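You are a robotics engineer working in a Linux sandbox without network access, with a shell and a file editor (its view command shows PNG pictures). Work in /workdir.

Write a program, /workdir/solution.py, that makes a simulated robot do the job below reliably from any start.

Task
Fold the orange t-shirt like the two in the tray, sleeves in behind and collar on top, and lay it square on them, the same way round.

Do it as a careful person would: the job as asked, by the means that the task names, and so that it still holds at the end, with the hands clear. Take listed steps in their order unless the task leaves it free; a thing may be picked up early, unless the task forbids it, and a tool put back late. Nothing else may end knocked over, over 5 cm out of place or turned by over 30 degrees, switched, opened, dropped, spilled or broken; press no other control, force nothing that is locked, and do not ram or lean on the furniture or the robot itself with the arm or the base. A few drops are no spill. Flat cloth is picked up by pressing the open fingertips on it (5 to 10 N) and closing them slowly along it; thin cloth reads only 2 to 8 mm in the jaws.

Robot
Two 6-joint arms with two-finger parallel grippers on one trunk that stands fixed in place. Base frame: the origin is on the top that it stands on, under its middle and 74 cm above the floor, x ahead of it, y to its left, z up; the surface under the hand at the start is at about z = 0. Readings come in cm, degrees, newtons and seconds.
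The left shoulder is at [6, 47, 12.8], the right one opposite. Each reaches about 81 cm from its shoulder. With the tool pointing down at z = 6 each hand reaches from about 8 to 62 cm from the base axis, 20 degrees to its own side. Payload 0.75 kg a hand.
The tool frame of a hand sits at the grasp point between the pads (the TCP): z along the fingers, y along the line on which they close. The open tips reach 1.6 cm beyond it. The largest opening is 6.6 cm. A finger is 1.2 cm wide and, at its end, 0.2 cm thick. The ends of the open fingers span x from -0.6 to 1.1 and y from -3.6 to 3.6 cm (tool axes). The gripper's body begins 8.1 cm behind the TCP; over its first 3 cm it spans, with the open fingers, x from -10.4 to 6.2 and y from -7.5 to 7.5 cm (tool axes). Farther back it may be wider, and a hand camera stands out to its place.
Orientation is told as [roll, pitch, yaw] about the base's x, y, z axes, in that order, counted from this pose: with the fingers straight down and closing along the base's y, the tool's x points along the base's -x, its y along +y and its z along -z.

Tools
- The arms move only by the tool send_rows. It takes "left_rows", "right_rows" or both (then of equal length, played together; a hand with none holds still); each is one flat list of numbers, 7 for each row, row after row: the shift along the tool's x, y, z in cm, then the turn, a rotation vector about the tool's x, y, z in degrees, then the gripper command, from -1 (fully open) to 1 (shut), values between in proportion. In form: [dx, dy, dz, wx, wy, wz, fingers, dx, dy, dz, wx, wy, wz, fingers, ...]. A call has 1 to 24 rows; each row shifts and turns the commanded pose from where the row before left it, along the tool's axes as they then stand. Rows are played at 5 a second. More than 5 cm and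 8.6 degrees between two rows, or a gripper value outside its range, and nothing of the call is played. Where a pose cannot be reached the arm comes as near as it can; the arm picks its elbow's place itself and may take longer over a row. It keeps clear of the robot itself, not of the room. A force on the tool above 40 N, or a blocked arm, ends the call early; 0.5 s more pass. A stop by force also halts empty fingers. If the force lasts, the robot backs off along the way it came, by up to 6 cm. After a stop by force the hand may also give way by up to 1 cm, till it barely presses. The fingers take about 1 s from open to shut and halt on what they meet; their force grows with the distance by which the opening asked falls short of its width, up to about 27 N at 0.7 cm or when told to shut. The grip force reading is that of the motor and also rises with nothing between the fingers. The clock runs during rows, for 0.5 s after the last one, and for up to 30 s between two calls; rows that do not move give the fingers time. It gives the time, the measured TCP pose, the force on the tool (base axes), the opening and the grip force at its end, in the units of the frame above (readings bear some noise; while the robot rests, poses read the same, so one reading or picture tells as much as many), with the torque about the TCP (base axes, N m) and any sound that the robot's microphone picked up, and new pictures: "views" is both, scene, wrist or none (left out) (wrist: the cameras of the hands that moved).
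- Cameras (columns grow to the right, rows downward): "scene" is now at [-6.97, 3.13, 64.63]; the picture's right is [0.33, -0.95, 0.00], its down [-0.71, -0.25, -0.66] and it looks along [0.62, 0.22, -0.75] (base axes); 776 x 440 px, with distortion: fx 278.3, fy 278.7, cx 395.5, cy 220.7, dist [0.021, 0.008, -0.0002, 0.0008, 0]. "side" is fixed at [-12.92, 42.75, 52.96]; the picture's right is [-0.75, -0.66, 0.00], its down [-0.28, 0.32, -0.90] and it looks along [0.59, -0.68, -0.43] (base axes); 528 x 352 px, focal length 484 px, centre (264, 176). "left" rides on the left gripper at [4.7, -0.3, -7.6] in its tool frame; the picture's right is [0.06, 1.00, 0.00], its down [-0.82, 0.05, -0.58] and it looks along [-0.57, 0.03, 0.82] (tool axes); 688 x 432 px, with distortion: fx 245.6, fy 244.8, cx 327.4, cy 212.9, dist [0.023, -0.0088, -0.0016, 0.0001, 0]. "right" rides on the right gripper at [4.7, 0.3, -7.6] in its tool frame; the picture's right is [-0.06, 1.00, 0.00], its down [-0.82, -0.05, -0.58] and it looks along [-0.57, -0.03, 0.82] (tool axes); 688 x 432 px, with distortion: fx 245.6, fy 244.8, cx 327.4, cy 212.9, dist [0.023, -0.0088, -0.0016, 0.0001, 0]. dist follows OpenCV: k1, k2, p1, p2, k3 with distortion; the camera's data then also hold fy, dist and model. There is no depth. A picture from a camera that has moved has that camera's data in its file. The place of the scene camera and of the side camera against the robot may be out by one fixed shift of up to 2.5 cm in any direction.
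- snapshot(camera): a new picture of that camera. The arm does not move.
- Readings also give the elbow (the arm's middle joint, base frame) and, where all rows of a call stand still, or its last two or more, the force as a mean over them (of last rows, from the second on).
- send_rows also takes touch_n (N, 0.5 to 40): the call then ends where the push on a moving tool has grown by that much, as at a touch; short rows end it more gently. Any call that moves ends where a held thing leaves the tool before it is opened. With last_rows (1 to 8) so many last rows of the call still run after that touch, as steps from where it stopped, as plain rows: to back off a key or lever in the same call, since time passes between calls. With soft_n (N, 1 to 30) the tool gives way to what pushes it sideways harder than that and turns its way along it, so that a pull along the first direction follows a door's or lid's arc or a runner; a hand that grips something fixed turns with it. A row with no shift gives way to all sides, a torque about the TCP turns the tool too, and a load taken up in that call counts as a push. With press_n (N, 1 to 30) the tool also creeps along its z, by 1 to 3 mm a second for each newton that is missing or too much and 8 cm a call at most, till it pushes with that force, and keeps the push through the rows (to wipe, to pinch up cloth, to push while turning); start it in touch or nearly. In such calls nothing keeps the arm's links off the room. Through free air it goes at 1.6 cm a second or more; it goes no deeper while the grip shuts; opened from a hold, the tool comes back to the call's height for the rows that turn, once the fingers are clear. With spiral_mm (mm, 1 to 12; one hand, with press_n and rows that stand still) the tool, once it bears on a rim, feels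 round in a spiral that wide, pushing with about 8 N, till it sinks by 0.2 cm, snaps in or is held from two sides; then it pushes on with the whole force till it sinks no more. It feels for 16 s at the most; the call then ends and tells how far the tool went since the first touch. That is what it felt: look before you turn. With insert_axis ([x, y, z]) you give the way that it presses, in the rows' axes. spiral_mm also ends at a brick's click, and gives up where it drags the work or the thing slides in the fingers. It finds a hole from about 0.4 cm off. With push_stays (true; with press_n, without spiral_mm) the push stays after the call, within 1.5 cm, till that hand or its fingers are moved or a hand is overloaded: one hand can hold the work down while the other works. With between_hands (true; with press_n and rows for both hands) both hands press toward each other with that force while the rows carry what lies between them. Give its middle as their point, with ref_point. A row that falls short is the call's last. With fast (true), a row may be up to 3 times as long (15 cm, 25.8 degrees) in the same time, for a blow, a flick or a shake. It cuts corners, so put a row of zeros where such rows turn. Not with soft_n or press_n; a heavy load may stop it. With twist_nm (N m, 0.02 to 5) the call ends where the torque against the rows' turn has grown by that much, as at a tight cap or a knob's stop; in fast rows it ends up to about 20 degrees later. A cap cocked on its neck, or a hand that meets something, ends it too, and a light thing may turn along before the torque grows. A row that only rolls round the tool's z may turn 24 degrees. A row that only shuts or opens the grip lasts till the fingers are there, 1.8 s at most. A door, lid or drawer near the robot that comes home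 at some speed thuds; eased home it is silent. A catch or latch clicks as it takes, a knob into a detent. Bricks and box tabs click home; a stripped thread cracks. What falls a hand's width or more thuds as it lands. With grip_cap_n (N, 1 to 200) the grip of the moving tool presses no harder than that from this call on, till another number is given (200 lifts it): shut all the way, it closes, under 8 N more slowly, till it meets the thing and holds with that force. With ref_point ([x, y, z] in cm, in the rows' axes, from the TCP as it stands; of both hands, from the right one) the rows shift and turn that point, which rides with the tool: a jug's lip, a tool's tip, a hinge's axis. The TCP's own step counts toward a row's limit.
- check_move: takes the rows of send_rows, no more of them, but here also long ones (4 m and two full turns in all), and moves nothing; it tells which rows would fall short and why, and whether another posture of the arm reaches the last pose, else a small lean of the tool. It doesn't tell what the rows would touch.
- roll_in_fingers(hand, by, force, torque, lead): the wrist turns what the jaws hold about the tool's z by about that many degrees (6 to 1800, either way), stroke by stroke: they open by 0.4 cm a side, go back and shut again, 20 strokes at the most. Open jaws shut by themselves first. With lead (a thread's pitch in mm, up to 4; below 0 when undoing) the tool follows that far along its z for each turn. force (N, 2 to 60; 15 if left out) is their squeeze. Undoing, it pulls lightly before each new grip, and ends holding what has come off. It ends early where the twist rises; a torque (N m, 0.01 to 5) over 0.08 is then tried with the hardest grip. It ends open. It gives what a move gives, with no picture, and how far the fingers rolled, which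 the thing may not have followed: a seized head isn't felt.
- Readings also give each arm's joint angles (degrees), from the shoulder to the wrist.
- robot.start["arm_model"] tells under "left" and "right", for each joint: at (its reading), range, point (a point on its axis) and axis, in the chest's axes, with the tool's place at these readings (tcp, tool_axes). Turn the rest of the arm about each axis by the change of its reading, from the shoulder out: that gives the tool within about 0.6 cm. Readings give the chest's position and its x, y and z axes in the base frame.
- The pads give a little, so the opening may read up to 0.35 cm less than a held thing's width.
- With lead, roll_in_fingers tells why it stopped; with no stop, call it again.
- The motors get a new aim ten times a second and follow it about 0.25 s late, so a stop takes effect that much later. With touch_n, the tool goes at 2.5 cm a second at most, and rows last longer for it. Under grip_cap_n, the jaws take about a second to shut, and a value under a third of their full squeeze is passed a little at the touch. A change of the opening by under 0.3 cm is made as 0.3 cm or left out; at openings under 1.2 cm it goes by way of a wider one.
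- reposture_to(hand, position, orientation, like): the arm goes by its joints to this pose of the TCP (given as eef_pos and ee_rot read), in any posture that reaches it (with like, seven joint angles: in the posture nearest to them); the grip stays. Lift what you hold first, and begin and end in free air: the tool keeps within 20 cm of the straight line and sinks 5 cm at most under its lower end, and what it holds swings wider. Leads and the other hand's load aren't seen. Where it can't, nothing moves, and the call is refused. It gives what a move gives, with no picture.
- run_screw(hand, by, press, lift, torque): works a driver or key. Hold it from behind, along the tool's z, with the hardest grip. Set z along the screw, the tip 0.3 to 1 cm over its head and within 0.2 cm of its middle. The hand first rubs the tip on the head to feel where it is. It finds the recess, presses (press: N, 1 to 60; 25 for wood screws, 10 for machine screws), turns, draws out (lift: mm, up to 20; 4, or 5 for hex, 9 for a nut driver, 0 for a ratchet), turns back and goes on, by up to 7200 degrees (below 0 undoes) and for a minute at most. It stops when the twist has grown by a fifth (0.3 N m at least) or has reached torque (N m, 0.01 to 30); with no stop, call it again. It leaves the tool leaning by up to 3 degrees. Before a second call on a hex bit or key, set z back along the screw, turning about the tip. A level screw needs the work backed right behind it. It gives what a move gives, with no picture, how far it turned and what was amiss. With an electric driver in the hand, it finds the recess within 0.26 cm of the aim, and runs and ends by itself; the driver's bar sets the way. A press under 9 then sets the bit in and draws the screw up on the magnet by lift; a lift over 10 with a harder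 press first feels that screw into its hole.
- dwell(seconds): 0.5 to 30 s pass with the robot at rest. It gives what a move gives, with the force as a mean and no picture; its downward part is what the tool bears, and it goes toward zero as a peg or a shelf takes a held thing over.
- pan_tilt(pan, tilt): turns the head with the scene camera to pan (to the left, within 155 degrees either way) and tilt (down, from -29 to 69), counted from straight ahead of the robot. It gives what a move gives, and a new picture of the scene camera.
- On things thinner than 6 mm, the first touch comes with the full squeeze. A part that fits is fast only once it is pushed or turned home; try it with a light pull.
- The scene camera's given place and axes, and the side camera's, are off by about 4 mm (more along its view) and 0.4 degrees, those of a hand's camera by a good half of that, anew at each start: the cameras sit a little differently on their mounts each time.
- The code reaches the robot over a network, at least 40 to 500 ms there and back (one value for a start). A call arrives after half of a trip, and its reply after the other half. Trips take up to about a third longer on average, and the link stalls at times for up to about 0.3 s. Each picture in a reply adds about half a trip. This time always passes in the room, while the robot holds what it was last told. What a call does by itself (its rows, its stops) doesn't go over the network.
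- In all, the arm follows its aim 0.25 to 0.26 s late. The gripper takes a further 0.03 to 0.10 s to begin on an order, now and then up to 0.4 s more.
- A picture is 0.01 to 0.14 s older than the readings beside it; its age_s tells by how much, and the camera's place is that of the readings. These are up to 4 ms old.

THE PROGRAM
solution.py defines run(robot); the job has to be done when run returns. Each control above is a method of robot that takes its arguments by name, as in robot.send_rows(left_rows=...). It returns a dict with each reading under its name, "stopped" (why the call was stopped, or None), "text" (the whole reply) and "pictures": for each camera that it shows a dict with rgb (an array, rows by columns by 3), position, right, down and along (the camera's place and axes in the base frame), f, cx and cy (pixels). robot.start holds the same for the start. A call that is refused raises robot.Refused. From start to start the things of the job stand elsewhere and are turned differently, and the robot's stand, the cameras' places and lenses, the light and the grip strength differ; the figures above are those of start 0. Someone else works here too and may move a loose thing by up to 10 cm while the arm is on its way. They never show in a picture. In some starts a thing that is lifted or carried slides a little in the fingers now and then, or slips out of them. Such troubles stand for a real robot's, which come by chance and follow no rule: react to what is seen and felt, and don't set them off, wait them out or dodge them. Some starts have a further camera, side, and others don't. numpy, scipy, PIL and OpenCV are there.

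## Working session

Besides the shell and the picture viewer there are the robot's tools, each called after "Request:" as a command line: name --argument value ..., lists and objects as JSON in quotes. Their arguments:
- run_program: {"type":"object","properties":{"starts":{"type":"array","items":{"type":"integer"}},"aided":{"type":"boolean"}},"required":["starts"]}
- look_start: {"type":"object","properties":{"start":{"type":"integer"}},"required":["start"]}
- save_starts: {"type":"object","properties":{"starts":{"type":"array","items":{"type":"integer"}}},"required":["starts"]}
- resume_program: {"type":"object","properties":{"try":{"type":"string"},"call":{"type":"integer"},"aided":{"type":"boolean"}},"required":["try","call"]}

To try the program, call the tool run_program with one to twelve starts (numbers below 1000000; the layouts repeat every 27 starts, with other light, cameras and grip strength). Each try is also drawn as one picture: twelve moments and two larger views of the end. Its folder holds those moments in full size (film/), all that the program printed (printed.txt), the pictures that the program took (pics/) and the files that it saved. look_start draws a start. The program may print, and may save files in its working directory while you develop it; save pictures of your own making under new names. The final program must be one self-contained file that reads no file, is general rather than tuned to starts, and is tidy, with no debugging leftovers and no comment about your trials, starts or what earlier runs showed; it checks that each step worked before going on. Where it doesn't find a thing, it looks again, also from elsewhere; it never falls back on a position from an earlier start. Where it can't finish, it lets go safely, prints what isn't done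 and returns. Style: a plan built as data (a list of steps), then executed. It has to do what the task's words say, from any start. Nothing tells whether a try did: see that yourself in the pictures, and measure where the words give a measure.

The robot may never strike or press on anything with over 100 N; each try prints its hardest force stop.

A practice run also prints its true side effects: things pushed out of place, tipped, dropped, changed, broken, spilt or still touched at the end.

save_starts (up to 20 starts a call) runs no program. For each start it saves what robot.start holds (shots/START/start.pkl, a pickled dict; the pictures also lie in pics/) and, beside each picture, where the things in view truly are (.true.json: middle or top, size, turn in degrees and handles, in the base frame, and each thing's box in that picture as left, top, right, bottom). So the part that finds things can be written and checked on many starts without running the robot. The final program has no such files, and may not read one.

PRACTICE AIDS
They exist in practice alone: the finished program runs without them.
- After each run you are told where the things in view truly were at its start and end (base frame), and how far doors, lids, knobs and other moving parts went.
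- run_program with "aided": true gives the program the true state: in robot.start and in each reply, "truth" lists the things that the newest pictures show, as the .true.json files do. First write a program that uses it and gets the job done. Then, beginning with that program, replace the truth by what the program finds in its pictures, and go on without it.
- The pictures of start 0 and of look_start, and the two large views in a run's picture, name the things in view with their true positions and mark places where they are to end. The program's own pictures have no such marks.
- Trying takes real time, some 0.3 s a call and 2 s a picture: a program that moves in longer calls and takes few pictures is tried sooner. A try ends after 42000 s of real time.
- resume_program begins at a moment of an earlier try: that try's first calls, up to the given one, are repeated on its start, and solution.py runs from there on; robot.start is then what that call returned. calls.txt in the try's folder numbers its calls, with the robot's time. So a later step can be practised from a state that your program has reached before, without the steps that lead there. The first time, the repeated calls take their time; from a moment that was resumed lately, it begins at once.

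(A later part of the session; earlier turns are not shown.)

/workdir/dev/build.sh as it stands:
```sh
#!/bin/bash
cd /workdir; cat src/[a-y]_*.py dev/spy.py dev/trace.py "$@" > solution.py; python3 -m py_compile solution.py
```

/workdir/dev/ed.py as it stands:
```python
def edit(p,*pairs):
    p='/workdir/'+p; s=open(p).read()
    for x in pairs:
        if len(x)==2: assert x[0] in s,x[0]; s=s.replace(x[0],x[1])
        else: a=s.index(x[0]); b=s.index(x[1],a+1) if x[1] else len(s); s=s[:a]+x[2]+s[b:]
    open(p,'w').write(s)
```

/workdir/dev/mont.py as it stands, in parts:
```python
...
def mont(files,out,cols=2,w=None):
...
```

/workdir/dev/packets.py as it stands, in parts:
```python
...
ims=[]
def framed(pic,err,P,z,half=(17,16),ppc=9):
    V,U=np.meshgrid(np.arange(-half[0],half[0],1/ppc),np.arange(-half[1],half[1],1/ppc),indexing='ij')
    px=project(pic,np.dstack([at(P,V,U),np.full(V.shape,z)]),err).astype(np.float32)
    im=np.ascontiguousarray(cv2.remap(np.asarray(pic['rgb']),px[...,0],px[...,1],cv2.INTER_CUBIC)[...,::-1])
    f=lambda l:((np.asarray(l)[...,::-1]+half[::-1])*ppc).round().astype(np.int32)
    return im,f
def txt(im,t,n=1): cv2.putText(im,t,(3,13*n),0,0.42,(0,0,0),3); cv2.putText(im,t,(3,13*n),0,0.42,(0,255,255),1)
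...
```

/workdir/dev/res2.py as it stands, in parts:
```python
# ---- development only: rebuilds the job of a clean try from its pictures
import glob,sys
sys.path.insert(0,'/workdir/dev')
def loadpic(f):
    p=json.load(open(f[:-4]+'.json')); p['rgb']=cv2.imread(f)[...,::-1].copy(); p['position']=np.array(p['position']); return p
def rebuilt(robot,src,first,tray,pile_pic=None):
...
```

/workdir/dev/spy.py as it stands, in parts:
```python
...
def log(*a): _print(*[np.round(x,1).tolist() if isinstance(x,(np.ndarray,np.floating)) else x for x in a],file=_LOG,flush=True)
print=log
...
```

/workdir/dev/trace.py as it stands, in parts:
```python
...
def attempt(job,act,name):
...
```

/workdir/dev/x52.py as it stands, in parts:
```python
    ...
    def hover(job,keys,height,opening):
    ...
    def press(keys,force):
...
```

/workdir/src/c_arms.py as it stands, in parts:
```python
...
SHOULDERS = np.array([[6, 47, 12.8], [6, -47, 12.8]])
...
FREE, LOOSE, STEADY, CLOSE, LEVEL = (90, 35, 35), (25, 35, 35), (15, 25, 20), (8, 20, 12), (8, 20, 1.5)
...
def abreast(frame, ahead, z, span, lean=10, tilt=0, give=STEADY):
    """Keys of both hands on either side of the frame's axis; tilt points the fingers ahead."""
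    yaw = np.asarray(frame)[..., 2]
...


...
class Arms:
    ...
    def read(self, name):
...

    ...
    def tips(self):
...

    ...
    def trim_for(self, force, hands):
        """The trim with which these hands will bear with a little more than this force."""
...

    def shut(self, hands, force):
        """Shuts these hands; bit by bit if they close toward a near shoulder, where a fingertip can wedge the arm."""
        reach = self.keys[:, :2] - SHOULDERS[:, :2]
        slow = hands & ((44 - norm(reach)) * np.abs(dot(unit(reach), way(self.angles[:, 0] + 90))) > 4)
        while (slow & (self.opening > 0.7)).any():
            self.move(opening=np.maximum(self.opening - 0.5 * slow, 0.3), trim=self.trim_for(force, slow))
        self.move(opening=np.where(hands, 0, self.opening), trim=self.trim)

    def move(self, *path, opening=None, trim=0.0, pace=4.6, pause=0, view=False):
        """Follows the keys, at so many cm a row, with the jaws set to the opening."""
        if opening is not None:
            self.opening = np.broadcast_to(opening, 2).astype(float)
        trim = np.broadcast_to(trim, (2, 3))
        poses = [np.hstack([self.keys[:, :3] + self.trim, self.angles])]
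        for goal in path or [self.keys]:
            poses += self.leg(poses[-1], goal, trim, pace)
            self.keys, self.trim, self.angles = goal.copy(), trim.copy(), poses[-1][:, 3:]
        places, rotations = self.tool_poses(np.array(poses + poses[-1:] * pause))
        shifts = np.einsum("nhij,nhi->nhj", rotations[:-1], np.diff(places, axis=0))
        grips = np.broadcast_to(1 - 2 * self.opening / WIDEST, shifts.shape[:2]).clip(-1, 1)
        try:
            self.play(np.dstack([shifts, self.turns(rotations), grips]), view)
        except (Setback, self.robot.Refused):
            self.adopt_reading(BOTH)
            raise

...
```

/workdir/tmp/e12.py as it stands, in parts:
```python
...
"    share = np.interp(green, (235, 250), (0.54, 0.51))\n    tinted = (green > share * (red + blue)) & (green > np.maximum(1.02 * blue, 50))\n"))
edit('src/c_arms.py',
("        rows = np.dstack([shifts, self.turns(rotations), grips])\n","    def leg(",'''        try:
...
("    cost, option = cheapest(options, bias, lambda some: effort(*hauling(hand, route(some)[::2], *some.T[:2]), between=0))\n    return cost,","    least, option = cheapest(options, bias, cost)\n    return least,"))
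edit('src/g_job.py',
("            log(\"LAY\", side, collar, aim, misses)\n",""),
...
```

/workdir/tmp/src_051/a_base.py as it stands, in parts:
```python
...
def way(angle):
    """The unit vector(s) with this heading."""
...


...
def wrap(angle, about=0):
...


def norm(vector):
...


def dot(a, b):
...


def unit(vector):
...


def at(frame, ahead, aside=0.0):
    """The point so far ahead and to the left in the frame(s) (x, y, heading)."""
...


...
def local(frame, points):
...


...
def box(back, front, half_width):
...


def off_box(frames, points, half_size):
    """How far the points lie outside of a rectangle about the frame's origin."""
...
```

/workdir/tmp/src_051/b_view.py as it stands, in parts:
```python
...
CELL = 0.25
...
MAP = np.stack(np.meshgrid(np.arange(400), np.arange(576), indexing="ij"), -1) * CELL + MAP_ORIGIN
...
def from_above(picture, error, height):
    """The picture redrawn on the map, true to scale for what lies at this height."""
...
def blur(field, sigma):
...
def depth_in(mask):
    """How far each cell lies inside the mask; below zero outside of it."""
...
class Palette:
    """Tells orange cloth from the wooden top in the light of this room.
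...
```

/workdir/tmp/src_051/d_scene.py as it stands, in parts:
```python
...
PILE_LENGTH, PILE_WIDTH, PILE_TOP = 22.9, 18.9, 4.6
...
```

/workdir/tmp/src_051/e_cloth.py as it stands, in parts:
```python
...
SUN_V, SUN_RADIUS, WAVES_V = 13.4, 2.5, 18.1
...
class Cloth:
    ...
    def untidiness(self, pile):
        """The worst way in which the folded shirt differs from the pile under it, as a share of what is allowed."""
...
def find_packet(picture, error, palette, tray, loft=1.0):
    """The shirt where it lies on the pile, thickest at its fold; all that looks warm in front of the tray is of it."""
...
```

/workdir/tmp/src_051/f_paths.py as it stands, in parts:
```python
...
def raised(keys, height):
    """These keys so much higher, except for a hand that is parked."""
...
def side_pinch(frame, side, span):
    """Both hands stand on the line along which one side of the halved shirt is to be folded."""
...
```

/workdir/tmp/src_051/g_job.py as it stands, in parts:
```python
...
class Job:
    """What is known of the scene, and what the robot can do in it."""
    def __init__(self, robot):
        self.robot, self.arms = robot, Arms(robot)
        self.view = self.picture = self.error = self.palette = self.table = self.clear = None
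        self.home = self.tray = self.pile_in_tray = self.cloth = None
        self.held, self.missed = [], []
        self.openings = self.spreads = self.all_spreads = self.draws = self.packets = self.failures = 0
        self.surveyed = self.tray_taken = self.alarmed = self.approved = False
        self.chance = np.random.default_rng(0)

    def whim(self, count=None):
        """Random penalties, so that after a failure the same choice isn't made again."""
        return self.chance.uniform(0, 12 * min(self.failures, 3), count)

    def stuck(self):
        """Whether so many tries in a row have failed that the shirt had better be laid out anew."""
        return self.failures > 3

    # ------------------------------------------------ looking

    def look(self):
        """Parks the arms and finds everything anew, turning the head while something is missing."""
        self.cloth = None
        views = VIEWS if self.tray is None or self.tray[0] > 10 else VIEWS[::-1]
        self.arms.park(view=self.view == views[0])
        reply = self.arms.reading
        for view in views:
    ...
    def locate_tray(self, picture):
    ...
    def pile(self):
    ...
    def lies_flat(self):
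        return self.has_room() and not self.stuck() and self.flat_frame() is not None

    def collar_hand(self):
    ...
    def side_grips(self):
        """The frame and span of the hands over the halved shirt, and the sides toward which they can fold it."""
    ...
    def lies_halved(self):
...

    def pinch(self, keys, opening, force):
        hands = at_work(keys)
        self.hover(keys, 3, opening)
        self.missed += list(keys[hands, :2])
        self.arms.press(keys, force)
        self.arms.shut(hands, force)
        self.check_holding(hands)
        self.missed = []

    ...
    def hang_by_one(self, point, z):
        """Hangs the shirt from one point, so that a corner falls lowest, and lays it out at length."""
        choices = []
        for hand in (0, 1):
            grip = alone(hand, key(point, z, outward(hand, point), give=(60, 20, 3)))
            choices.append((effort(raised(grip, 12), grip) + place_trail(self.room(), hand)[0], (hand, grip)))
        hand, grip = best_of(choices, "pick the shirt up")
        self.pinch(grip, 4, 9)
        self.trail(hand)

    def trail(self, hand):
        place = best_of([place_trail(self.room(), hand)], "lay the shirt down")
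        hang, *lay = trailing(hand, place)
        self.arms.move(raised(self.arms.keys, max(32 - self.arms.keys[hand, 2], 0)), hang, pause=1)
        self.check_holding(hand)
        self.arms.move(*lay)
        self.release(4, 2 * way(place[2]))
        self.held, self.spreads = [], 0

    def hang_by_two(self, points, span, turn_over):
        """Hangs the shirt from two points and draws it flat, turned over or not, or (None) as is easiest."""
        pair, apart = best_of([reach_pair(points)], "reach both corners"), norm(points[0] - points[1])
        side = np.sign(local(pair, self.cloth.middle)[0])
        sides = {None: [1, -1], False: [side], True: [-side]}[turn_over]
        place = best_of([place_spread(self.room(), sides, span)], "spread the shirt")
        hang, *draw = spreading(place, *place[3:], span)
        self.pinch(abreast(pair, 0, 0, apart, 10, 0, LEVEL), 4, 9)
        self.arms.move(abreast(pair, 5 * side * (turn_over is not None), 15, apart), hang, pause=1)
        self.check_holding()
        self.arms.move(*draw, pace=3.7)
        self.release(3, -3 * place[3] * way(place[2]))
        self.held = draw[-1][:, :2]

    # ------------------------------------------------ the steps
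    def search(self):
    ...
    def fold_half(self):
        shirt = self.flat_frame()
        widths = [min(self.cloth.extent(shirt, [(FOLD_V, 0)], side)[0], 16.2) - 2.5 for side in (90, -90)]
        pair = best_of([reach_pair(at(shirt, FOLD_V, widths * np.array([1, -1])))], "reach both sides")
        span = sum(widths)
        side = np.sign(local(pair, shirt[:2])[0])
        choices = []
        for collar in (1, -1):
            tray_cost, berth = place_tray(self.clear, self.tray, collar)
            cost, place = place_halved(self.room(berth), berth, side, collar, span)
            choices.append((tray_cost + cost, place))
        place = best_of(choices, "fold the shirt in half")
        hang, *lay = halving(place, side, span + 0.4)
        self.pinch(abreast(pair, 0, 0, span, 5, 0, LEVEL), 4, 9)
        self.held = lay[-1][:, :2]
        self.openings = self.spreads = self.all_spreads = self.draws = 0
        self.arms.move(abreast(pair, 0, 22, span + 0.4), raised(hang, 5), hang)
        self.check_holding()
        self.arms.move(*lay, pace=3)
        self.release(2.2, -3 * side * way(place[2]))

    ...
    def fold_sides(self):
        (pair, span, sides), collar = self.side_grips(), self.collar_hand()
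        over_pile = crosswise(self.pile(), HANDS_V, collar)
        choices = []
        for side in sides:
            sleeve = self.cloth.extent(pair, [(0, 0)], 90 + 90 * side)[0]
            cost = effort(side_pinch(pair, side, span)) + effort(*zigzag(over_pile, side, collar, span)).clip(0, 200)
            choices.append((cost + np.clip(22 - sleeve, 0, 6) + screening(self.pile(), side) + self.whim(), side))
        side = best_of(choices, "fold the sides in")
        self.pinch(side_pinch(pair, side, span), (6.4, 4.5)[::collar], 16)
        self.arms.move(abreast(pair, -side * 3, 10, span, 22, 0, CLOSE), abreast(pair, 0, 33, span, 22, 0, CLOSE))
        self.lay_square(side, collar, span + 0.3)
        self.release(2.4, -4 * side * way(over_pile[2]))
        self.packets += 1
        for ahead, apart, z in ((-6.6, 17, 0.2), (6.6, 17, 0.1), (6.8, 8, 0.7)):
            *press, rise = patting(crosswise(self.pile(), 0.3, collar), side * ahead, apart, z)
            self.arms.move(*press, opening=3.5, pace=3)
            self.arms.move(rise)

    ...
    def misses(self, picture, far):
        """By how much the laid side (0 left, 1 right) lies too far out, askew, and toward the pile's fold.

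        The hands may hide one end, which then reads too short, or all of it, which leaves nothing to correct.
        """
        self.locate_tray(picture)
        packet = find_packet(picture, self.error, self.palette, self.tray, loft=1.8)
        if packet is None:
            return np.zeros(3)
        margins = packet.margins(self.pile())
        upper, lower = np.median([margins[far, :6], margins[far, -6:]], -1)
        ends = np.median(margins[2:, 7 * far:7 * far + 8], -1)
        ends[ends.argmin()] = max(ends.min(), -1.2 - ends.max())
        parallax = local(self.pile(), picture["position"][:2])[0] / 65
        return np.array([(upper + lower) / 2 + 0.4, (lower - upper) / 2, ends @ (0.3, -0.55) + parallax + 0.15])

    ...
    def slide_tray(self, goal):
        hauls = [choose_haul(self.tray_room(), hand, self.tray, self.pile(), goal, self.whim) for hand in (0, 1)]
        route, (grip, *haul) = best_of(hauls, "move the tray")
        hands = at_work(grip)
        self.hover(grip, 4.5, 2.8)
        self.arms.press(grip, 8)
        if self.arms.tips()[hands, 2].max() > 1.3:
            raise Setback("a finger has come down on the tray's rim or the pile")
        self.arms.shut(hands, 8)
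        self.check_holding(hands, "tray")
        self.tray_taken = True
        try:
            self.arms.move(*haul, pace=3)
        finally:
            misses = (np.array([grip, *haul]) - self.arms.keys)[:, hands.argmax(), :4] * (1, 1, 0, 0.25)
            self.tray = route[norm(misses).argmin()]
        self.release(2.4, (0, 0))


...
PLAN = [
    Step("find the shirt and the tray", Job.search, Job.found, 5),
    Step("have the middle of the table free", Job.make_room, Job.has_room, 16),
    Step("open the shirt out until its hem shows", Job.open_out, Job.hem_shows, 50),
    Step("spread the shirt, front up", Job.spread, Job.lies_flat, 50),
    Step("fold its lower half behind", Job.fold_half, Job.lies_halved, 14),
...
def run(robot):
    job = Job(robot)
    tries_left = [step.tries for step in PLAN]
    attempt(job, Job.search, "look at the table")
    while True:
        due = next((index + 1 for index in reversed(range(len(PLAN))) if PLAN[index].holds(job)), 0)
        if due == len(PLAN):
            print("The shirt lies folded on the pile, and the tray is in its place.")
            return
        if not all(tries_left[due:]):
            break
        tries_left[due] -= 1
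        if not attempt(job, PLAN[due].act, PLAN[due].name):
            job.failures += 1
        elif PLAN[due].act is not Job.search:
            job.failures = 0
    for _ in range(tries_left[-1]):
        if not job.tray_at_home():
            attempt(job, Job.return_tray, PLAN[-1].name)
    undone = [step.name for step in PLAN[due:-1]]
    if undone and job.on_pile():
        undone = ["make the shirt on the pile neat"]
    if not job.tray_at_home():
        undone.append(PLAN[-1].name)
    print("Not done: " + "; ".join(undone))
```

```bash
cd /workdir && cut -c1-200 runs/052_start430/log.txt; ls runs/052_start430 | grep png | tr '\n' ' '; python3 - <<'E'
import pickle
rec=pickle.load(open('runs/052_start430/rec.pkl','rb'))
for t in rec[0][2]['truth']: print(t['name'],t['centre'],t.get('yaw'))
E
```

```text
>>> <lambda>
1 park.play t=180.9 cpu=0.9
   area 475 frame [23.1, 36.0, 279.2] hem None flat None halved None tray [26.2, 24.3, -96.6] laid False flaws []
>>> make_room
keys [14.6, 25.7, 0.3, -96.6, 0.0, 10.0]
2 hover.play t=185.8 cpu=2.1 |l 14.6,25.4,5.5 F4 w2.84
3 press.play t=187.4 |l 14.8,25.4,1.3 F12 w2.84
trim [0.0, 0.3, 0.3]
4 slide_tray.press t=None
5 slide_tray.press t=None
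6 shut.play t=189.2 |l 15.0,25.4,1.3 F11 w2.39
7 shut.play t=190.3 |l 15.1,25.4,1.3 F14 w1.87
8 shut.play t=191.4 |l 15.2,25.4,1.4 F13 w1.39
9 shut.play t=192.5 |l 15.2,25.4,1.4 F12 w0.92
10 shut.play t=193.8 |l 15.1,25.3,1.4 F10 w0.49
11 shut.play t=195.0 |l 15.0,25.3,1.5 F6 w0.0
Setback while trying to room: a hand has no hold on the tray
12 release.play t=196.3 |l 14.9,25.5,1.3 F4 w2.59
13 release.play t=197.6 |l 14.7,26.3,9.2 F-4 w2.59
14 park.play t=200.0
   area 476 frame [22.1, 35.8, 282.4] hem None flat None halved None tray [25.8, 24.3, -96.8] laid False flaws []
>>> make_room
keys [24.0, 9.6, 0.3, -186.8, 0.0, -10.0]
15 hover.play t=207.0 cpu=2.2 |l 24.1,9.4,5.7 F2 w2.9
16 press.play t=208.6 |l 24.1,9.5,0.5 F12 w2.95
trim [-0.1, 0.1, -0.8]
17 slide_tray.press t=None
18 slide_tray.press t=None
19 shut.play t=210.5 |l 24.2,9.5,0.6 F16 w0.38
20 slide_tray.play t=216.0 |l 50.7,44.4,0.6 F0 w0.34
21 release.play t=217.3 |l 50.6,44.6,0.6 F1 w2.45
22 release.play t=218.7 |l 50.7,44.8,7.5 F-5 w2.45
23 park.play t=221.0
   area 464 frame [26.4, 43.3, 5.3] hem None flat None halved None tray [36.2, 44.9, 1.4] laid False flaws []
film.png v001_park.play_scene.png v002_hover.play_scene.png v004_slide_tray.press_left.png v005_slide_tray.press_scene.png v014_park.play_scene.png v015_hover.play_scene.png v017_slide_tray.press_left.png v018_slide_tray.press_scene.png v023_park.play_scene.png orange t-shirt [25.7, 22.9, 5.6] None
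folded green t-shirt [26.8, 24.8, 3.5] -5.0
folded blue t-shirt [27.1, 25.8, 1.4] -8.0
ironing tray [26.2, 24.2, 0.7] -6.0
```

```bash
cd /workdir && python3 - <<'E'
import cv2,numpy as np
d='runs/052_start430/'
a=[cv2.imread(d+f) for f in ('v004_slide_tray.press_left.png','v017_slide_tray.press_left.png')]
b=[cv2.resize(cv2.imread(d+f)[120:336,130:474],(688,432),interpolation=cv2.INTER_CUBIC) for f in ('v005_slide_tray.press_scene.png','v018_slide_tray.press_scene.png')]
cv2.imwrite('tmp/m.png',np.vstack([np.hstack(a),np.hstack(b)]))
import pickle
rec=pickle.load(open(d+'rec.pkl','rb'))
for k in (1,2,10,14,15): r=rec[k][2]; print(k+1,r['left_eef_pos'],r['left_ee_rot'],r['left_wrist_force'],r['left_joint angles'])
E
```

```text
2 [14.32, 25.45, 7.1] [10.8, -0.9, -96.5] [0.7, -0.8, 3.7] [77.4, -18.3, 0.0, 141.5, -12.5, 53.1, -11.8]
3 [14.47, 25.48, 2.84] [10.9, -0.9, -96.8] [-2.6, 1.5, 12.2] [77.1, -11.6, 0.0, 145.8, -14.9, 42.2, -8.9]
11 [14.68, 25.39, 3.08] [11.6, -1.4, -96.9] [1.8, -1.3, 5.8] [76.9, -12.1, 0.0, 145.9, -15.6, 42.0, -8.6]
15 [24.09, 9.19, 7.25] [-9.3, 0.7, 173.6] [0.8, -1.7, 2.3] [66.9, 22.1, 0.0, 90.2, -5.4, 75.4, -117.8]
16 [24.02, 9.28, 2.06] [-9.2, 0.8, 173.5] [1.6, -2.5, 12.2] [67.0, 26.2, 0.0, 94.5, -5.7, 67.1, -116.9]
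```

View /workdir/tmp/m.png

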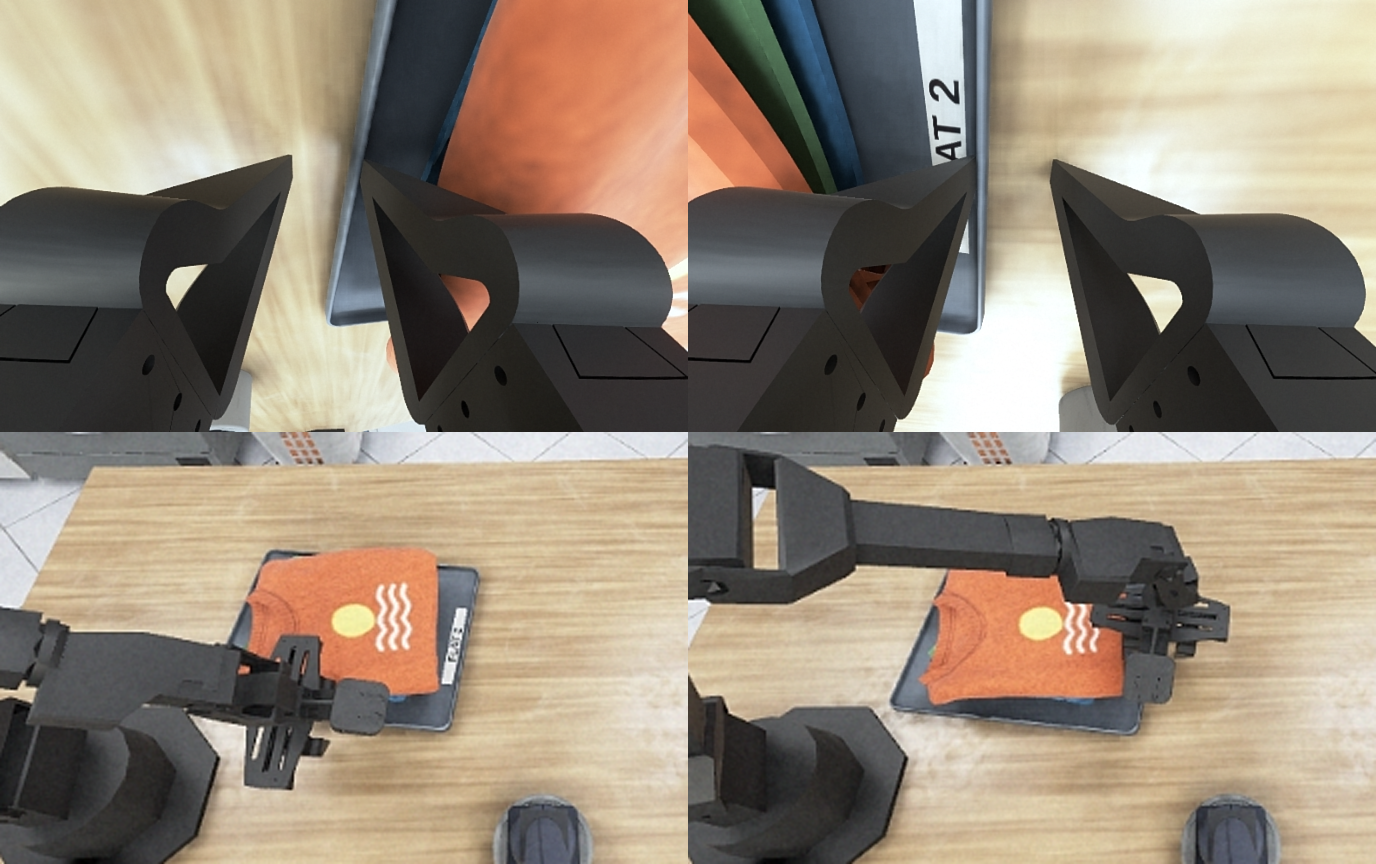

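```bash
cd /workdir && cat > dev/x53.py <<'E'
LIMIT=1e9; NOREDO=False
def run(robot):
    job=rebuilt(robot,'051_start445',2,(25,15,60),221); a=job.arms
    for mode in ('asis','to2','fast','still'):
        (pair, span, sides), collar = job.side_grips(), job.collar_hand()
        side=sides[0] if len(sides)==1 else -1; keys=side_pinch(pair,side,span); log('>>>',mode,sides,keys[:,:4])
        job.hover(keys,3,(6.4,4.5)[::collar]); a.press(keys,16)
        reach=a.keys[:,:2]-SHOULDERS[:,:2]; m=(44-norm(reach))*np.abs(dot(unit(reach),way(a.angles[:,0]+90))); slow=m>4; log('r',norm(reach),'m',m)
        def go(**k):
            try: a.move(**k)
            except Setback as e: log('STOP',e)
            log('    grip',a.read('grasp_force'))
        while (slow&(a.opening>{'asis':.7,'to2':2.2,'fast':9,'still':.7}[mode])).any():
            go(opening=np.maximum(a.opening-.5*slow,.3),trim=a.trim if mode=='still' else a.trim_for(16,slow))
        go(opening=0,trim=a.trim); a.move(raised(a.keys,2)); a.move(raised(a.keys,-1.5))
        attempt(job,Job.let_go,'x')
        if not job.lies_halved(): break
E
dev/build.sh dev/res2.py dev/x53.py
```

```text
(no output)
```

Request:
resume_program --try "051_start445" --call 202 --aided true

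```text
start 445: the program ran to its end; ended at 589 s after 52 calls; force stops 0; side effects: wash tray was pushed out of place; picture: runs/053_start445/film.png
truly, at the start (base frame, cm): orange t-shirt middle [37.4, -10.7, 3.4], its own corners (two of the hem, then the upper outer ends) [[33.8, -7.2, 0.1], [39.9, -9.9, 0.1], [46.8, -11.6, 0.1], [29.5, -11.4, 0.1]], the middle of its top edge [40.7, -10.8, 6.2], 18% lying open; folded green t-shirt middle [13.1, 22.6, 3.5], turned 136.0 degrees; folded blue t-shirt middle [12.7, 21.5, 1.4], turned 134.0 degrees; ironing tray middle [14.0, 22.7, 0.7], turned 135.0 degrees
truly, at the end (base frame, cm): orange t-shirt middle [24.6, -21.9, 1.1], its own corners (two of the hem, then the upper outer ends) [[32.0, -31.3, 2.2], [11.7, -22.7, 0.1], [9.5, -21.5, 1.8], [34.1, -28.9, 0.9]], the middle of its top edge [20.7, -33.0, 0.2], 41% lying open; folded green t-shirt middle [21.2, 13.8, 3.5], turned 149.0 degrees; folded blue t-shirt middle [21.3, 12.2, 1.4], turned 147.0 degrees; ironing tray middle [21.9, 14.1, 0.7], turned 148.0 degrees
```

```bash
cd /workdir && cut -c1-190 runs/053_start445/log.txt | sed 's/\.play//' | awk '/grip \[/{printf " %s",$0; next}{printf "\n%s",$0}'; cat runs/053_start445/printed.txt
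```

```text
>>> <lambda>
1 park t=503.0 cpu=0.8
   area 758 frame [13.9, -28.7, 56.9] hem None flat None halved 23.0 tray [21.9, 14.4, 58.4] laid False flaws []
>>> asis [1, -1] [[32.9, -16.1, 0.0, -120.6], [25.5, -28.6, 0.0, 59.4]]
2 hover t=507.3 |l 33.0,-16.1,3.8 F2 w4.52 |r 25.4,-28.5,3.5 F4 w6.4
3 press t=508.8 |l 33.3,-16.7,1.4 F15 w4.54 |r 25.8,-28.2,0.6 F10 w6.38
4 press t=509.6 |l 33.4,-16.8,1.4 F15 w4.54 |r 26.1,-28.1,0.5 F15 w6.37
5 press t=510.4 |l 33.4,-16.8,1.4 F18 w4.55 |r 26.2,-28.0,0.5 F20 w6.37
r [68.6, 26.8] m [-17.5, 4.7]
6 go t=512.1 |l 33.4,-16.8,1.4 F18 w4.55 |r 26.3,-27.9,0.5 F14 w5.71     grip [0.8, 1.3]
7 go t=512.9 |l 33.4,-16.8,1.4 F17 w4.54 |r 26.4,-28.0,0.5 F17 w5.35     grip [0.5, 0.7]
8 go t=513.8 |l 33.4,-16.8,1.4 F17 w4.55 |r 26.4,-28.0,0.5 F19 w4.82     grip [0.6, 1.5]
9 go t=514.8 |l 33.4,-16.8,1.4 F17 w4.54 |r 26.4,-28.0,0.5 F19 w4.31     grip [0.6, 2.4]
10 go t=515.6 |l 33.4,-16.8,1.4 F16 w4.54 |r 26.4,-28.0,0.5 F16 w3.77     grip [1.2, 1.3]
11 go t=516.4 |l 33.4,-16.8,1.4 F17 w4.54 |r 26.5,-28.0,0.5 F19 w3.36     grip [1.0, 2.4]
12 go t=517.3 |l 33.4,-16.8,1.4 F17 w4.54 |r 26.5,-28.0,0.5 F17 w2.86     grip [0.6, 2.6]
13 go t=518.3 |l 33.4,-16.8,1.4 F18 w4.54 |r 26.5,-27.9,0.5 F20 w2.35     grip [0.6, 2.4]
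14 go t=519.7 |l 33.4,-16.9,1.5 F2 w4.54 |r 26.5,-27.8,0.5 F5 w1.82 !! stopped in row 1 (right hand): the held thing left the tool; the commanded pose is now the measured one 
STOP stopped in row 1 (right hand): the held thing left the tool; the commanded pose is now the measured one     grip [0.2, 2.3]
15 go t=521.1 |l 33.4,-16.9,1.5 F1 w4.52 |r 26.7,-27.6,0.6 F9 w1.27     grip [0.4, 1.0]
16 go t=522.4 |l 33.4,-16.9,1.5 F3 w4.52 |r 27.0,-27.5,0.5 F14 w0.94     grip [0.0, 4.3]
17 go t=523.6 |l 33.4,-16.9,1.5 F2 w4.52 |r 27.1,-27.5,0.5 F15 w0.7     grip [0.5, 10.8]
18 go t=529.2 |l 33.4,-16.9,1.5 F1 w0.82 |r 27.1,-27.5,0.5 F16 w0.7     grip [7.3, 11.2]
19 play t=530.0 |l 33.2,-16.7,1.7 F-4 w0.8 |r 26.3,-28.0,1.8 F-5 w0.66
20 play t=530.9 |l 33.3,-16.8,1.8 F-1 w0.8 |r 26.8,-27.7,1.3 F4 w0.65
>>> let_go
21 release t=531.9 |l 33.4,-16.8,1.8 F-1 w2.6 |r 26.7,-27.7,1.2 F3 w2.54
22 release t=533.1 |l 33.3,-16.8,8.7 F-4 w2.6 |r 26.2,-28.0,9.5 F-4 w2.54
23 park t=536.3
   area 698 frame [17.1, -31.0, 61.5] hem None flat None halved 23.0 tray [21.9, 14.4, 58.4] laid False flaws []
>>> to2 [1, -1] [[35.1, -17.0, 0.0, -117.0], [28.4, -30.1, 0.0, 63.0]]
24 hover t=540.5 |l 35.1,-16.8,3.6 F1 w4.5 |r 28.5,-30.1,3.8 F3 w6.35
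25 press t=541.9 |l 35.5,-17.8,1.5 F12 w4.54 |r 29.0,-29.8,0.6 F20 w6.38
26 press t=542.7 |l 35.6,-17.9,1.5 F14 w4.54 |r 29.0,-29.7,0.6 F21 w6.38
27 press t=543.5 |l 35.6,-18.0,1.5 F17 w4.54 |r 29.0,-29.7,0.6 F21 w6.38
r [70.3, 28.1] m [-17.2, 7.0]
28 go t=544.5 |l 35.6,-18.0,1.4 F18 w4.54 |r 28.9,-29.7,0.6 F19 w5.75     grip [1.4, 2.0]
29 go t=545.5 |l 35.6,-18.0,1.4 F17 w4.54 |r 28.9,-29.6,0.6 F21 w5.36     grip [1.2, 2.7]
30 go t=546.6 |l 35.6,-18.0,1.5 F2 w4.51 |r 28.9,-29.5,0.7 F6 w4.79 !! stopped in row 1 (right hand): the held thing left the tool; the commanded pose is now the measured one 
STOP stopped in row 1 (right hand): the held thing left the tool; the commanded pose is now the measured one     grip [0.2, 0.4]
31 go t=547.9 |l 35.6,-18.0,1.5 F3 w4.51 |r 29.0,-29.3,0.7 F12 w4.33     grip [0.6, 1.0]
32 go t=548.7 |l 35.6,-18.0,1.5 F4 w4.51 |r 29.1,-29.2,0.7 F15 w3.86     grip [0.6, 1.4]
33 go t=549.6 |l 35.6,-18.0,1.5 F3 w4.51 |r 29.3,-29.1,0.7 F16 w3.22     grip [0.0, 1.3]
34 go t=550.5 |l 35.6,-18.0,1.5 F3 w4.51 |r 29.4,-29.1,0.7 F15 w2.89     grip [0.5, 2.2]
35 go t=551.8 |l 35.6,-18.0,1.5 F2 w4.51 |r 29.4,-29.1,0.7 F17 w2.29     grip [0.2, 2.1]
36 go t=552.8 |l 35.6,-18.0,1.5 F3 w4.51 |r 29.4,-29.0,0.7 F19 w1.92     grip [0.0, 2.5]
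37 go t=554.6 |l 35.6,-18.0,1.6 F1 w0.72 |r 29.5,-29.0,0.7 F16 w0.79     grip [23.3, 16.1]
38 play t=555.8 |l 35.5,-17.7,1.7 F-4 w0.72 |r 28.5,-29.8,2.0 F-5 w0.72
39 play t=556.6 |l 35.6,-17.8,1.7 F-1 w0.72 |r 28.9,-29.6,1.5 F4 w0.72
>>> let_go
40 release t=562.2 |l 35.6,-17.8,1.6 F-0 w2.62 |r 29.0,-29.6,1.4 F4 w2.62
41 release t=563.5 |l 35.2,-18.0,8.9 F-3 w2.62 |r 28.6,-29.8,9.7 F-6 w2.62
42 park t=567.2
   area 673 frame [19.3, -32.5, 63.8] hem None flat None halved 23.2 tray [21.9, 14.4, 58.4] laid False flaws []
>>> fast [1, -1] [[36.8, -17.6, 0.0, -114.2], [30.7, -31.1, 0.0, 65.8]]
43 hover t=571.8 |l 36.8,-17.5,3.7 F2 w4.52 |r 30.8,-30.9,3.2 F4 w6.42
44 press t=573.3 |l 37.1,-18.3,1.5 F13 w4.54 |r 31.0,-31.0,0.7 F15 w6.44
45 press t=574.6 |l 37.2,-18.4,1.5 F16 w4.54 |r 31.0,-30.9,0.7 F17 w6.38
46 press t=575.4 |l 37.2,-18.5,1.4 F16 w4.54 |r 31.0,-30.9,0.7 F18 w6.38
r [71.5, 29.4] m [-16.3, 7.9]
47 go t=581.0 |l 36.8,-18.8,1.4 F14 w0.73 |r 31.0,-30.9,0.6 F17 w0.59     grip [7.1, 15.9]
48 play t=582.5 |l 36.5,-17.7,1.4 F-0 w0.71 |r 30.2,-31.3,1.3 F-6 w0.52
49 play t=583.3 |l 36.7,-17.8,1.5 F2 w0.71 |r 30.8,-31.0,0.9 F5 w0.52
>>> let_go
50 release t=584.7 |l 36.7,-17.8,1.5 F1 w2.6 |r 30.9,-31.0,0.8 F5 w2.62
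51 release t=585.9 |l 36.5,-17.5,7.0 F-4 w2.62 |r 30.5,-31.1,8.7 F-4 w2.62
52 park t=589.4
   area 646 frame [21.2, -33.8, 64.4] hem None flat None halved None tray [21.9, 14.4, 58.4] laid False flaws []
```

```bash
cd /workdir && python3 - <<'E'
import glob,re,numpy as np
rows=[]
for f in sorted(glob.glob('runs/0[34]*_start*/log.txt')):
    if int(f[5:8])<36: continue
    L=open(f).read().split('\n'); act=None
    for i,l in enumerate(L):
        if l.startswith('>>>'): act=l.split()[1] if len(l.split())>1 else None; prev=None; continue
        if act in('make_room','draw_tray','return_tray'):
            m=re.search(r'\|([lr]) (\S+),(\S+),(\S+) F(\S+) w([\d.]+)',l)
            if not m: continue
            cur=[float(v) for v in m.groups()[1:]]; r=np.hypot(cur[0]-6,abs(cur[1]-(47 if m[1]=='l' else -47)))
            if prev and prev[4]>2.5 and cur[4]<1.5: rows.append((r,prev[2],prev[3],cur[2],cur[3],cur[4],'!!' in l,any('Setback' in x for x in L[i:i+4]))); act=None
            prev=cur
a=np.array(rows,float); print(len(a)); print(np.percentile(a[:,:6],[0,5,25,50,75,95,100],axis=0).round(2)); print(a[(a[:,1]>0.85)|(a[:,7]>0)|(a[:,4]>28)|(a[:,0]<26)].round(2))
E
```

```text
81
[[18.89  0.    2.    0.1   1.    0.27]
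 [23.06  0.2   3.    0.1   4.    0.35]
 [34.87  0.2   4.    0.3  10.    0.4 ]
 [40.71  0.3  10.    0.4  13.    0.43]
 [45.67  0.5  13.    0.5  15.    0.47]
 [50.15  0.8  17.    0.6  18.    1.03]
 [61.15  1.3  22.    1.2  27.    1.21]]
[[28.13  0.5  15.    0.6  14.    1.03  0.    1.  ]
 [21.28  0.9   4.    0.7   3.    0.41  0.    0.  ]
 [42.64  1.2   4.    1.    1.    0.36  0.    0.  ]
 [37.86  1.3   2.    1.2   4.    0.27  0.    0.  ]
 [23.06  0.4  12.    0.5  21.    0.41  0.    0.  ]
 [18.89  1.    9.    1.    6.    0.32  0.    1.  ]
 [23.06  0.4  20.    0.4  27.    0.95  0.    0.  ]
 [28.07  0.5   9.    0.6  13.    0.43  0.    1.  ]
 [27.93  0.6  11.    0.6  11.    0.44  0.    1.  ]
 [21.56  0.4  10.    0.5  15.    0.55  0.    0.  ]]
```

```bash
cd /workdir && python3 - <<'E'
import sys; sys.path.insert(0,'dev')
from ed import edit
edit('src/c_arms.py',("    def shut(self, hands, force):","    def move(",'''    def shut(self, hands, force=None):
        """Shuts these hands.

        A fingertip that slides over the bare top toward a near shoulder can wedge the arm. Given the
        force to keep, such a hand shuts bit by bit; the cloth that gathers meanwhile may come and go.
        """
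        reach = self.keys[:, :2] - SHOULDERS[:, :2]
        slow = hands & ((38 - norm(reach)) * np.abs(dot(unit(reach), way(self.angles[:, 0] + 90))) > 4)
        if force is None or not slow.any():
            self.move(opening=self.opening * ~hands, trim=self.trim)
        while self.opening[hands].any():
            opening = np.where(slow & (self.opening > 1), self.opening - 0.5, self.opening * ~hands)
            try:
                self.move(opening=opening, trim=self.trim_for(force, slow))
            except Setback as stop:
                if "left the tool" not in str(stop):
                    raise

'''))
edit('src/g_job.py',
("""    def pinch(self, keys, opening, force):
""","""    def pinch(self, keys, opening=4, force=9, at_edge=True):
"""),
("self.arms.shut(hands, force)","self.arms.shut(hands, force if at_edge else None)"),
("self.pinch(grip, 4, 9)","self.pinch(grip)"),
("self.pinch(abreast(pair, 0, 0, apart, 10, 0, LEVEL), 4, 9)","self.pinch(abreast(pair, 0, 0, apart, 10, 0, LEVEL))"),
("self.pinch(abreast(pair, 0, 0, span, 5, 0, LEVEL), 4, 9)","self.pinch(abreast(pair, 0, 0, span, 5, 0, LEVEL))"),
("(6.4, 4.5)[::collar], 16)","(6.4, 4.5)[::collar], force=16, at_edge=False)"),
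("""        self.hover(grip, 4.5, 2.8)
        self.arms.press(grip, 8)
""","""        self.hover(grip, 4.5, 2.8 + 0.5 * min(self.failures, 2))
        self.arms.press(grip, 8)
        if self.arms.tips()[hands, 2].max() > 0.8:
            self.arms.move(trim=self.arms.trim_for(18, hands))
"""),
("self.arms.shut(hands, 8)","self.arms.shut(hands)"),
("    def stuck(self):","    # ------------------------------------------------ looking",'''    def record(self, success):
        """Counts the failures in a row; after several of them the shirt has to be laid out anew."""
        self.failures = 0 if success else self.failures + 1
        self.stuck |= self.failures > 3

'''),
("self.stuck()","self.stuck"),
("self.alarmed = self.approved = False","self.alarmed = self.approved = self.stuck = False"),
("        self.held, self.spreads = [], 0\n","        self.held, self.spreads, self.stuck = [], 0, False\n"),
("        self.held = draw[-1][:, :2]\n","        self.held, self.stuck = draw[-1][:, :2], False\n"),
("""        if not attempt(job, PLAN[due].act, PLAN[due].name):
            job.failures += 1
        elif PLAN[due].act is not Job.search:
            job.failures = 0
""","""        success = attempt(job, PLAN[due].act, PLAN[due].name)
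        if PLAN[due].act is not Job.search:
            job.record(success)
"""))
E
cat dev/lays.py tmp/ly.py; cat dev/vt.py | head -8
```

```text
# collects the laying pictures of clean runs: -> tmp/lays.pkl
exec(open('/workdir/dev/vt.py').read())
num=lambda f:int(os.path.basename(f).split('_')[0])
out=pickle.load(open('/workdir/tmp/lays.pkl','rb')) if os.path.exists('/workdir/tmp/lays.pkl') else []
for run in sys.argv[1:]:
  out=[o for o in out if o['run']!=run]
  for d in sorted(glob.glob(f'/workdir/runs/{run}_start*')):
    fs=sorted(glob.glob(d+'/pics/*_scene.png'),key=num)[1:]; ns=[num(f) for f in fs]
    p0=loadpic(fs[0]); err=find_camera_error(p0); pal=Palette(from_above(p0,err,0))
    kind=['L' if (n+1 in ns or n+2 in ns or n==ns[-1]) else 'H' if (n-1 in ns or n-2 in ns) else 'Y' for n in ns]
    import re
    for m in re.finditer('LH(Y+)L',''.join(kind)):
        pic=loadpic(fs[m.start()]); pile=find_pile(pic,err)
        if pile is None: print('no pile',fs[m.start()]); continue
        tray=find_tray(pic,err,pile,3.2)
        out.append(dict(run=run,s=int(d.split('start')[1]),err=err,pal=dict(greens=pal.greens,reds=pal.reds),pile=pile,tray=tray,before=fs[m.start()],lays=fs[m.start(1):m.end(1)],after=fs[m.end()-1]))
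pickle.dump(out,open('/workdir/tmp/lays.pkl','wb')); print(len(out))
__name__='x'
exec(open('/workdir/dev/packets.py').read())
L=pickle.load(open('/workdir/tmp/lays.pkl','rb')); ims=[]
for o in L:
    pal=Palette.__new__(Palette); vars(pal).update(o['pal'])
    pic=loadpic(o['lays'][-1]); P=o['pile']
    im,g=framed(pic,o['err'],P,6.4,ppc=6); cv2.polylines(im,[g(box(-11.45,11.45,9.45))],True,(255,255,255),1)
    a=find_packet(loadpic(o['after']),o['err'],pal,o['tray'])
    txt(im,f"{o['s']} n{len(o['lays'])} h{P[2]:.0f} {a.untidiness(P):.2f}"); ims.append(im)
mont(ims,'/workdir/tmp/m.png',8)
import sys,glob,json,pickle,os,time
sys.path.insert(0,'/workdir/dev')
from cam import loadpic
from mont import mont
for f in sorted(glob.glob('/workdir/src/[a-y]_*.py')): exec(compile(open(f).read(),f,'exec'))
Z3=np.zeros(6); DEBUG=[]
class Canvas:
    def __init__(s,img,x0=2,x1=60,y0=-40,y1=30,ppc=6,title=''):
```

```bash
cd /workdir && timeout 500 python3 dev/lays.py 051 && cat > tmp/ly3.py <<'E'
__name__='x'
exec(open('/workdir/dev/packets.py').read())
L=pickle.load(open('/workdir/tmp/lays.pkl','rb')); ims=[]
for o in L:
    if o['run']!=sys.argv[1]: continue
    pal=Palette.__new__(Palette); vars(pal).update(o['pal']); P=o['pile']
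    job=Job.__new__(Job); job.error=o['err']; job.palette=pal; job.tray=o['tray']; job.tray_taken=True; job.pile_in_tray=np.r_[local(o['tray'],P[:2]),P[2]-o['tray'][2]]
    for f in o['lays']+[o['after']]:
        pic=loadpic(f); im,g=framed(pic,o['err'],P,6.4 if f!=o['after'] else 5.9,ppc=6); cv2.polylines(im,[g(box(-11.45,11.45,9.45))],True,(255,255,255),1)
        if f!=o['after']:
            dark=im.max(-1)<130; far=int(dark[:,:96].sum()<dark[:,96:].sum())
            m=job.misses(pic,far); txt(im,f"{o['s']} {m.round(1)}"); txt(im,f"{local(P,job.pile()[:2]).round(1)} {job.pile()[2]-P[2]:.0f}",2)
        else: txt(im,f"{o['s']} h{P[2]:.0f} {find_packet(pic,o['err'],pal,o['tray']).untidiness(P):.2f}")
        ims.append(im)
mont(ims,'/workdir/tmp/m.png',8)
E
timeout 500 python3 tmp/ly3.py 051
```

```text
47
```

View /workdir/tmp/m.png

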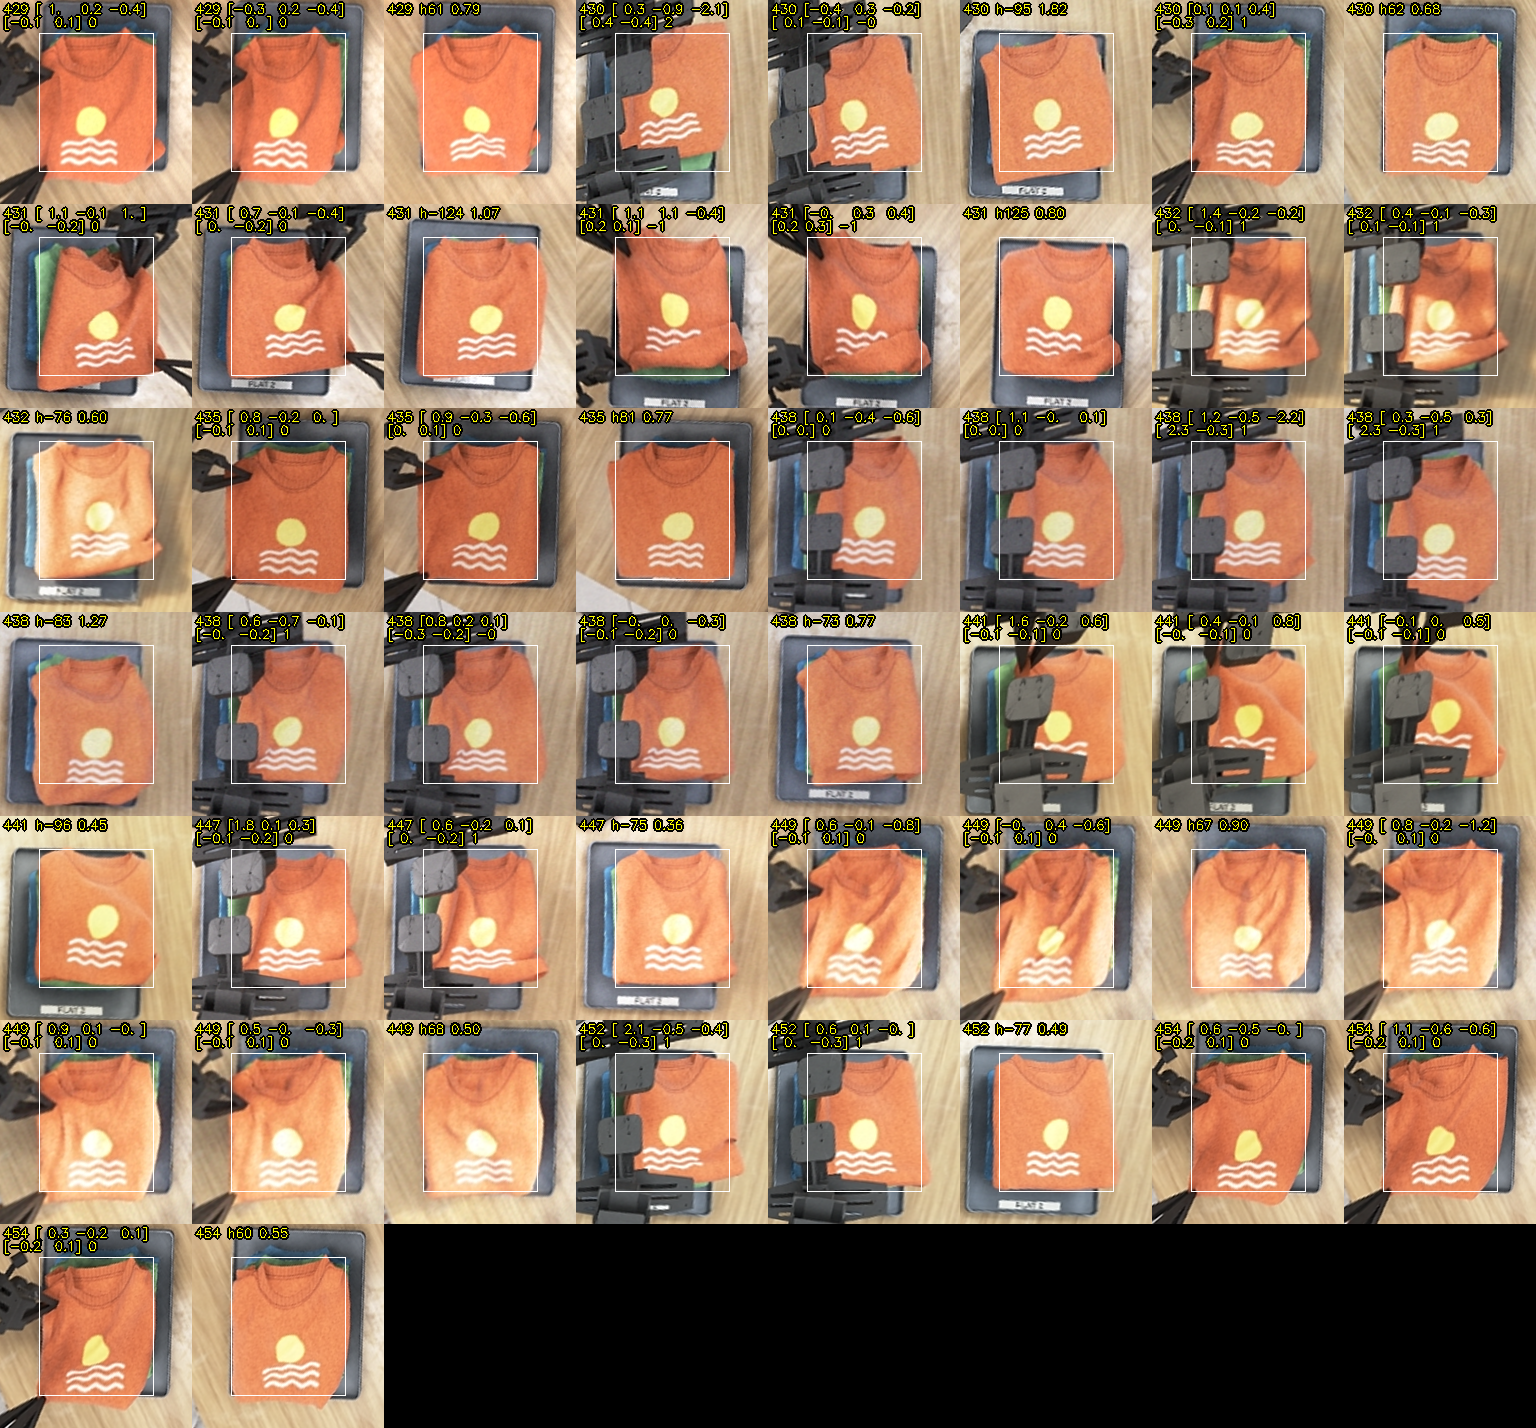

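```bash
cd /workdir && python3 - <<'E'
import sys; sys.path.insert(0,'dev')
from ed import edit
edit('src/g_job.py',("""        The hands may hide one end, which then reads too short, or all of it, which leaves nothing to correct.
        \"\"\"
        self.locate_tray(picture)
""","""        The hands may hide one end, which then reads too short, or all of it, which leaves nothing to correct.
        They also hide so much of the tray that only a large shift of it can be trusted.
        \"\"\"
        tray = self.tray
        if self.locate_tray(picture) and norm(self.tray[:2] - tray[:2]) < 3:
            self.tray = tray
"""))
E
cat > tmp/cr.py <<'E'
__name__='x'
exec(open('/workdir/dev/packets.py').read())
L=pickle.load(open('/workdir/tmp/lays.pkl','rb')); out=[]
for o in L:
    pal=Palette.__new__(Palette); vars(pal).update(o['pal']); P=o['pile']; pic=loadpic(o['after'])
    c=find_packet(pic,o['err'],pal,o['tray'])
    if c is None: continue
    image=from_above(pic,o['err'],PILE_TOP+(1+0.07*local(o['tray'],MAP)[...,0].clip(-11,11)))
    lp=local(P,MAP); fr=c.frame if c.frame is not None else np.r_[at(P,-11.4),P[2]]; ls=local(fr,MAP)
    plain=(depth_in(c.mask)>1.0)&(norm(ls-(1.5,0))>7.8)&(norm(ls-(SUN_V,0))>3.8)&(off_box(np.r_[at(fr,WAVES_V),fr[2]],MAP,(3,5.3))>0.6)
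    g=np.log(image[...,1]+5); mb=lambda s:blur(g*plain,s)/(blur(plain,s)+1e-4)
    dog=(mb(1.0)-mb(0.3))*plain
    score=np.sort(dog[plain])[-40]
    rect=cv2.minAreaRect(c.cells.astype(np.float32)); fill=c.area/((rect[1][0]+CELL)*(rect[1][1]+CELL))
    im,gg=framed(pic,o['err'],P,5.9,half=(15,13),ppc=6)
    txt(im,f"{o['s']} u{c.untidiness(P):.2f} c{score:.3f}"); txt(im,f"f{fill:.2f} a{wrap(4*(rect[2]-P[2]))/4:.0f} {max(rect[1]):.1f}x{min(rect[1]):.1f}",13)
    out.append((score,im))
out.sort(key=lambda x:-x[0]); mont([x[1] for x in out],'/workdir/tmp/m.png',10)
E
timeout 500 python3 tmp/cr.py
```

```text
(no output)
```

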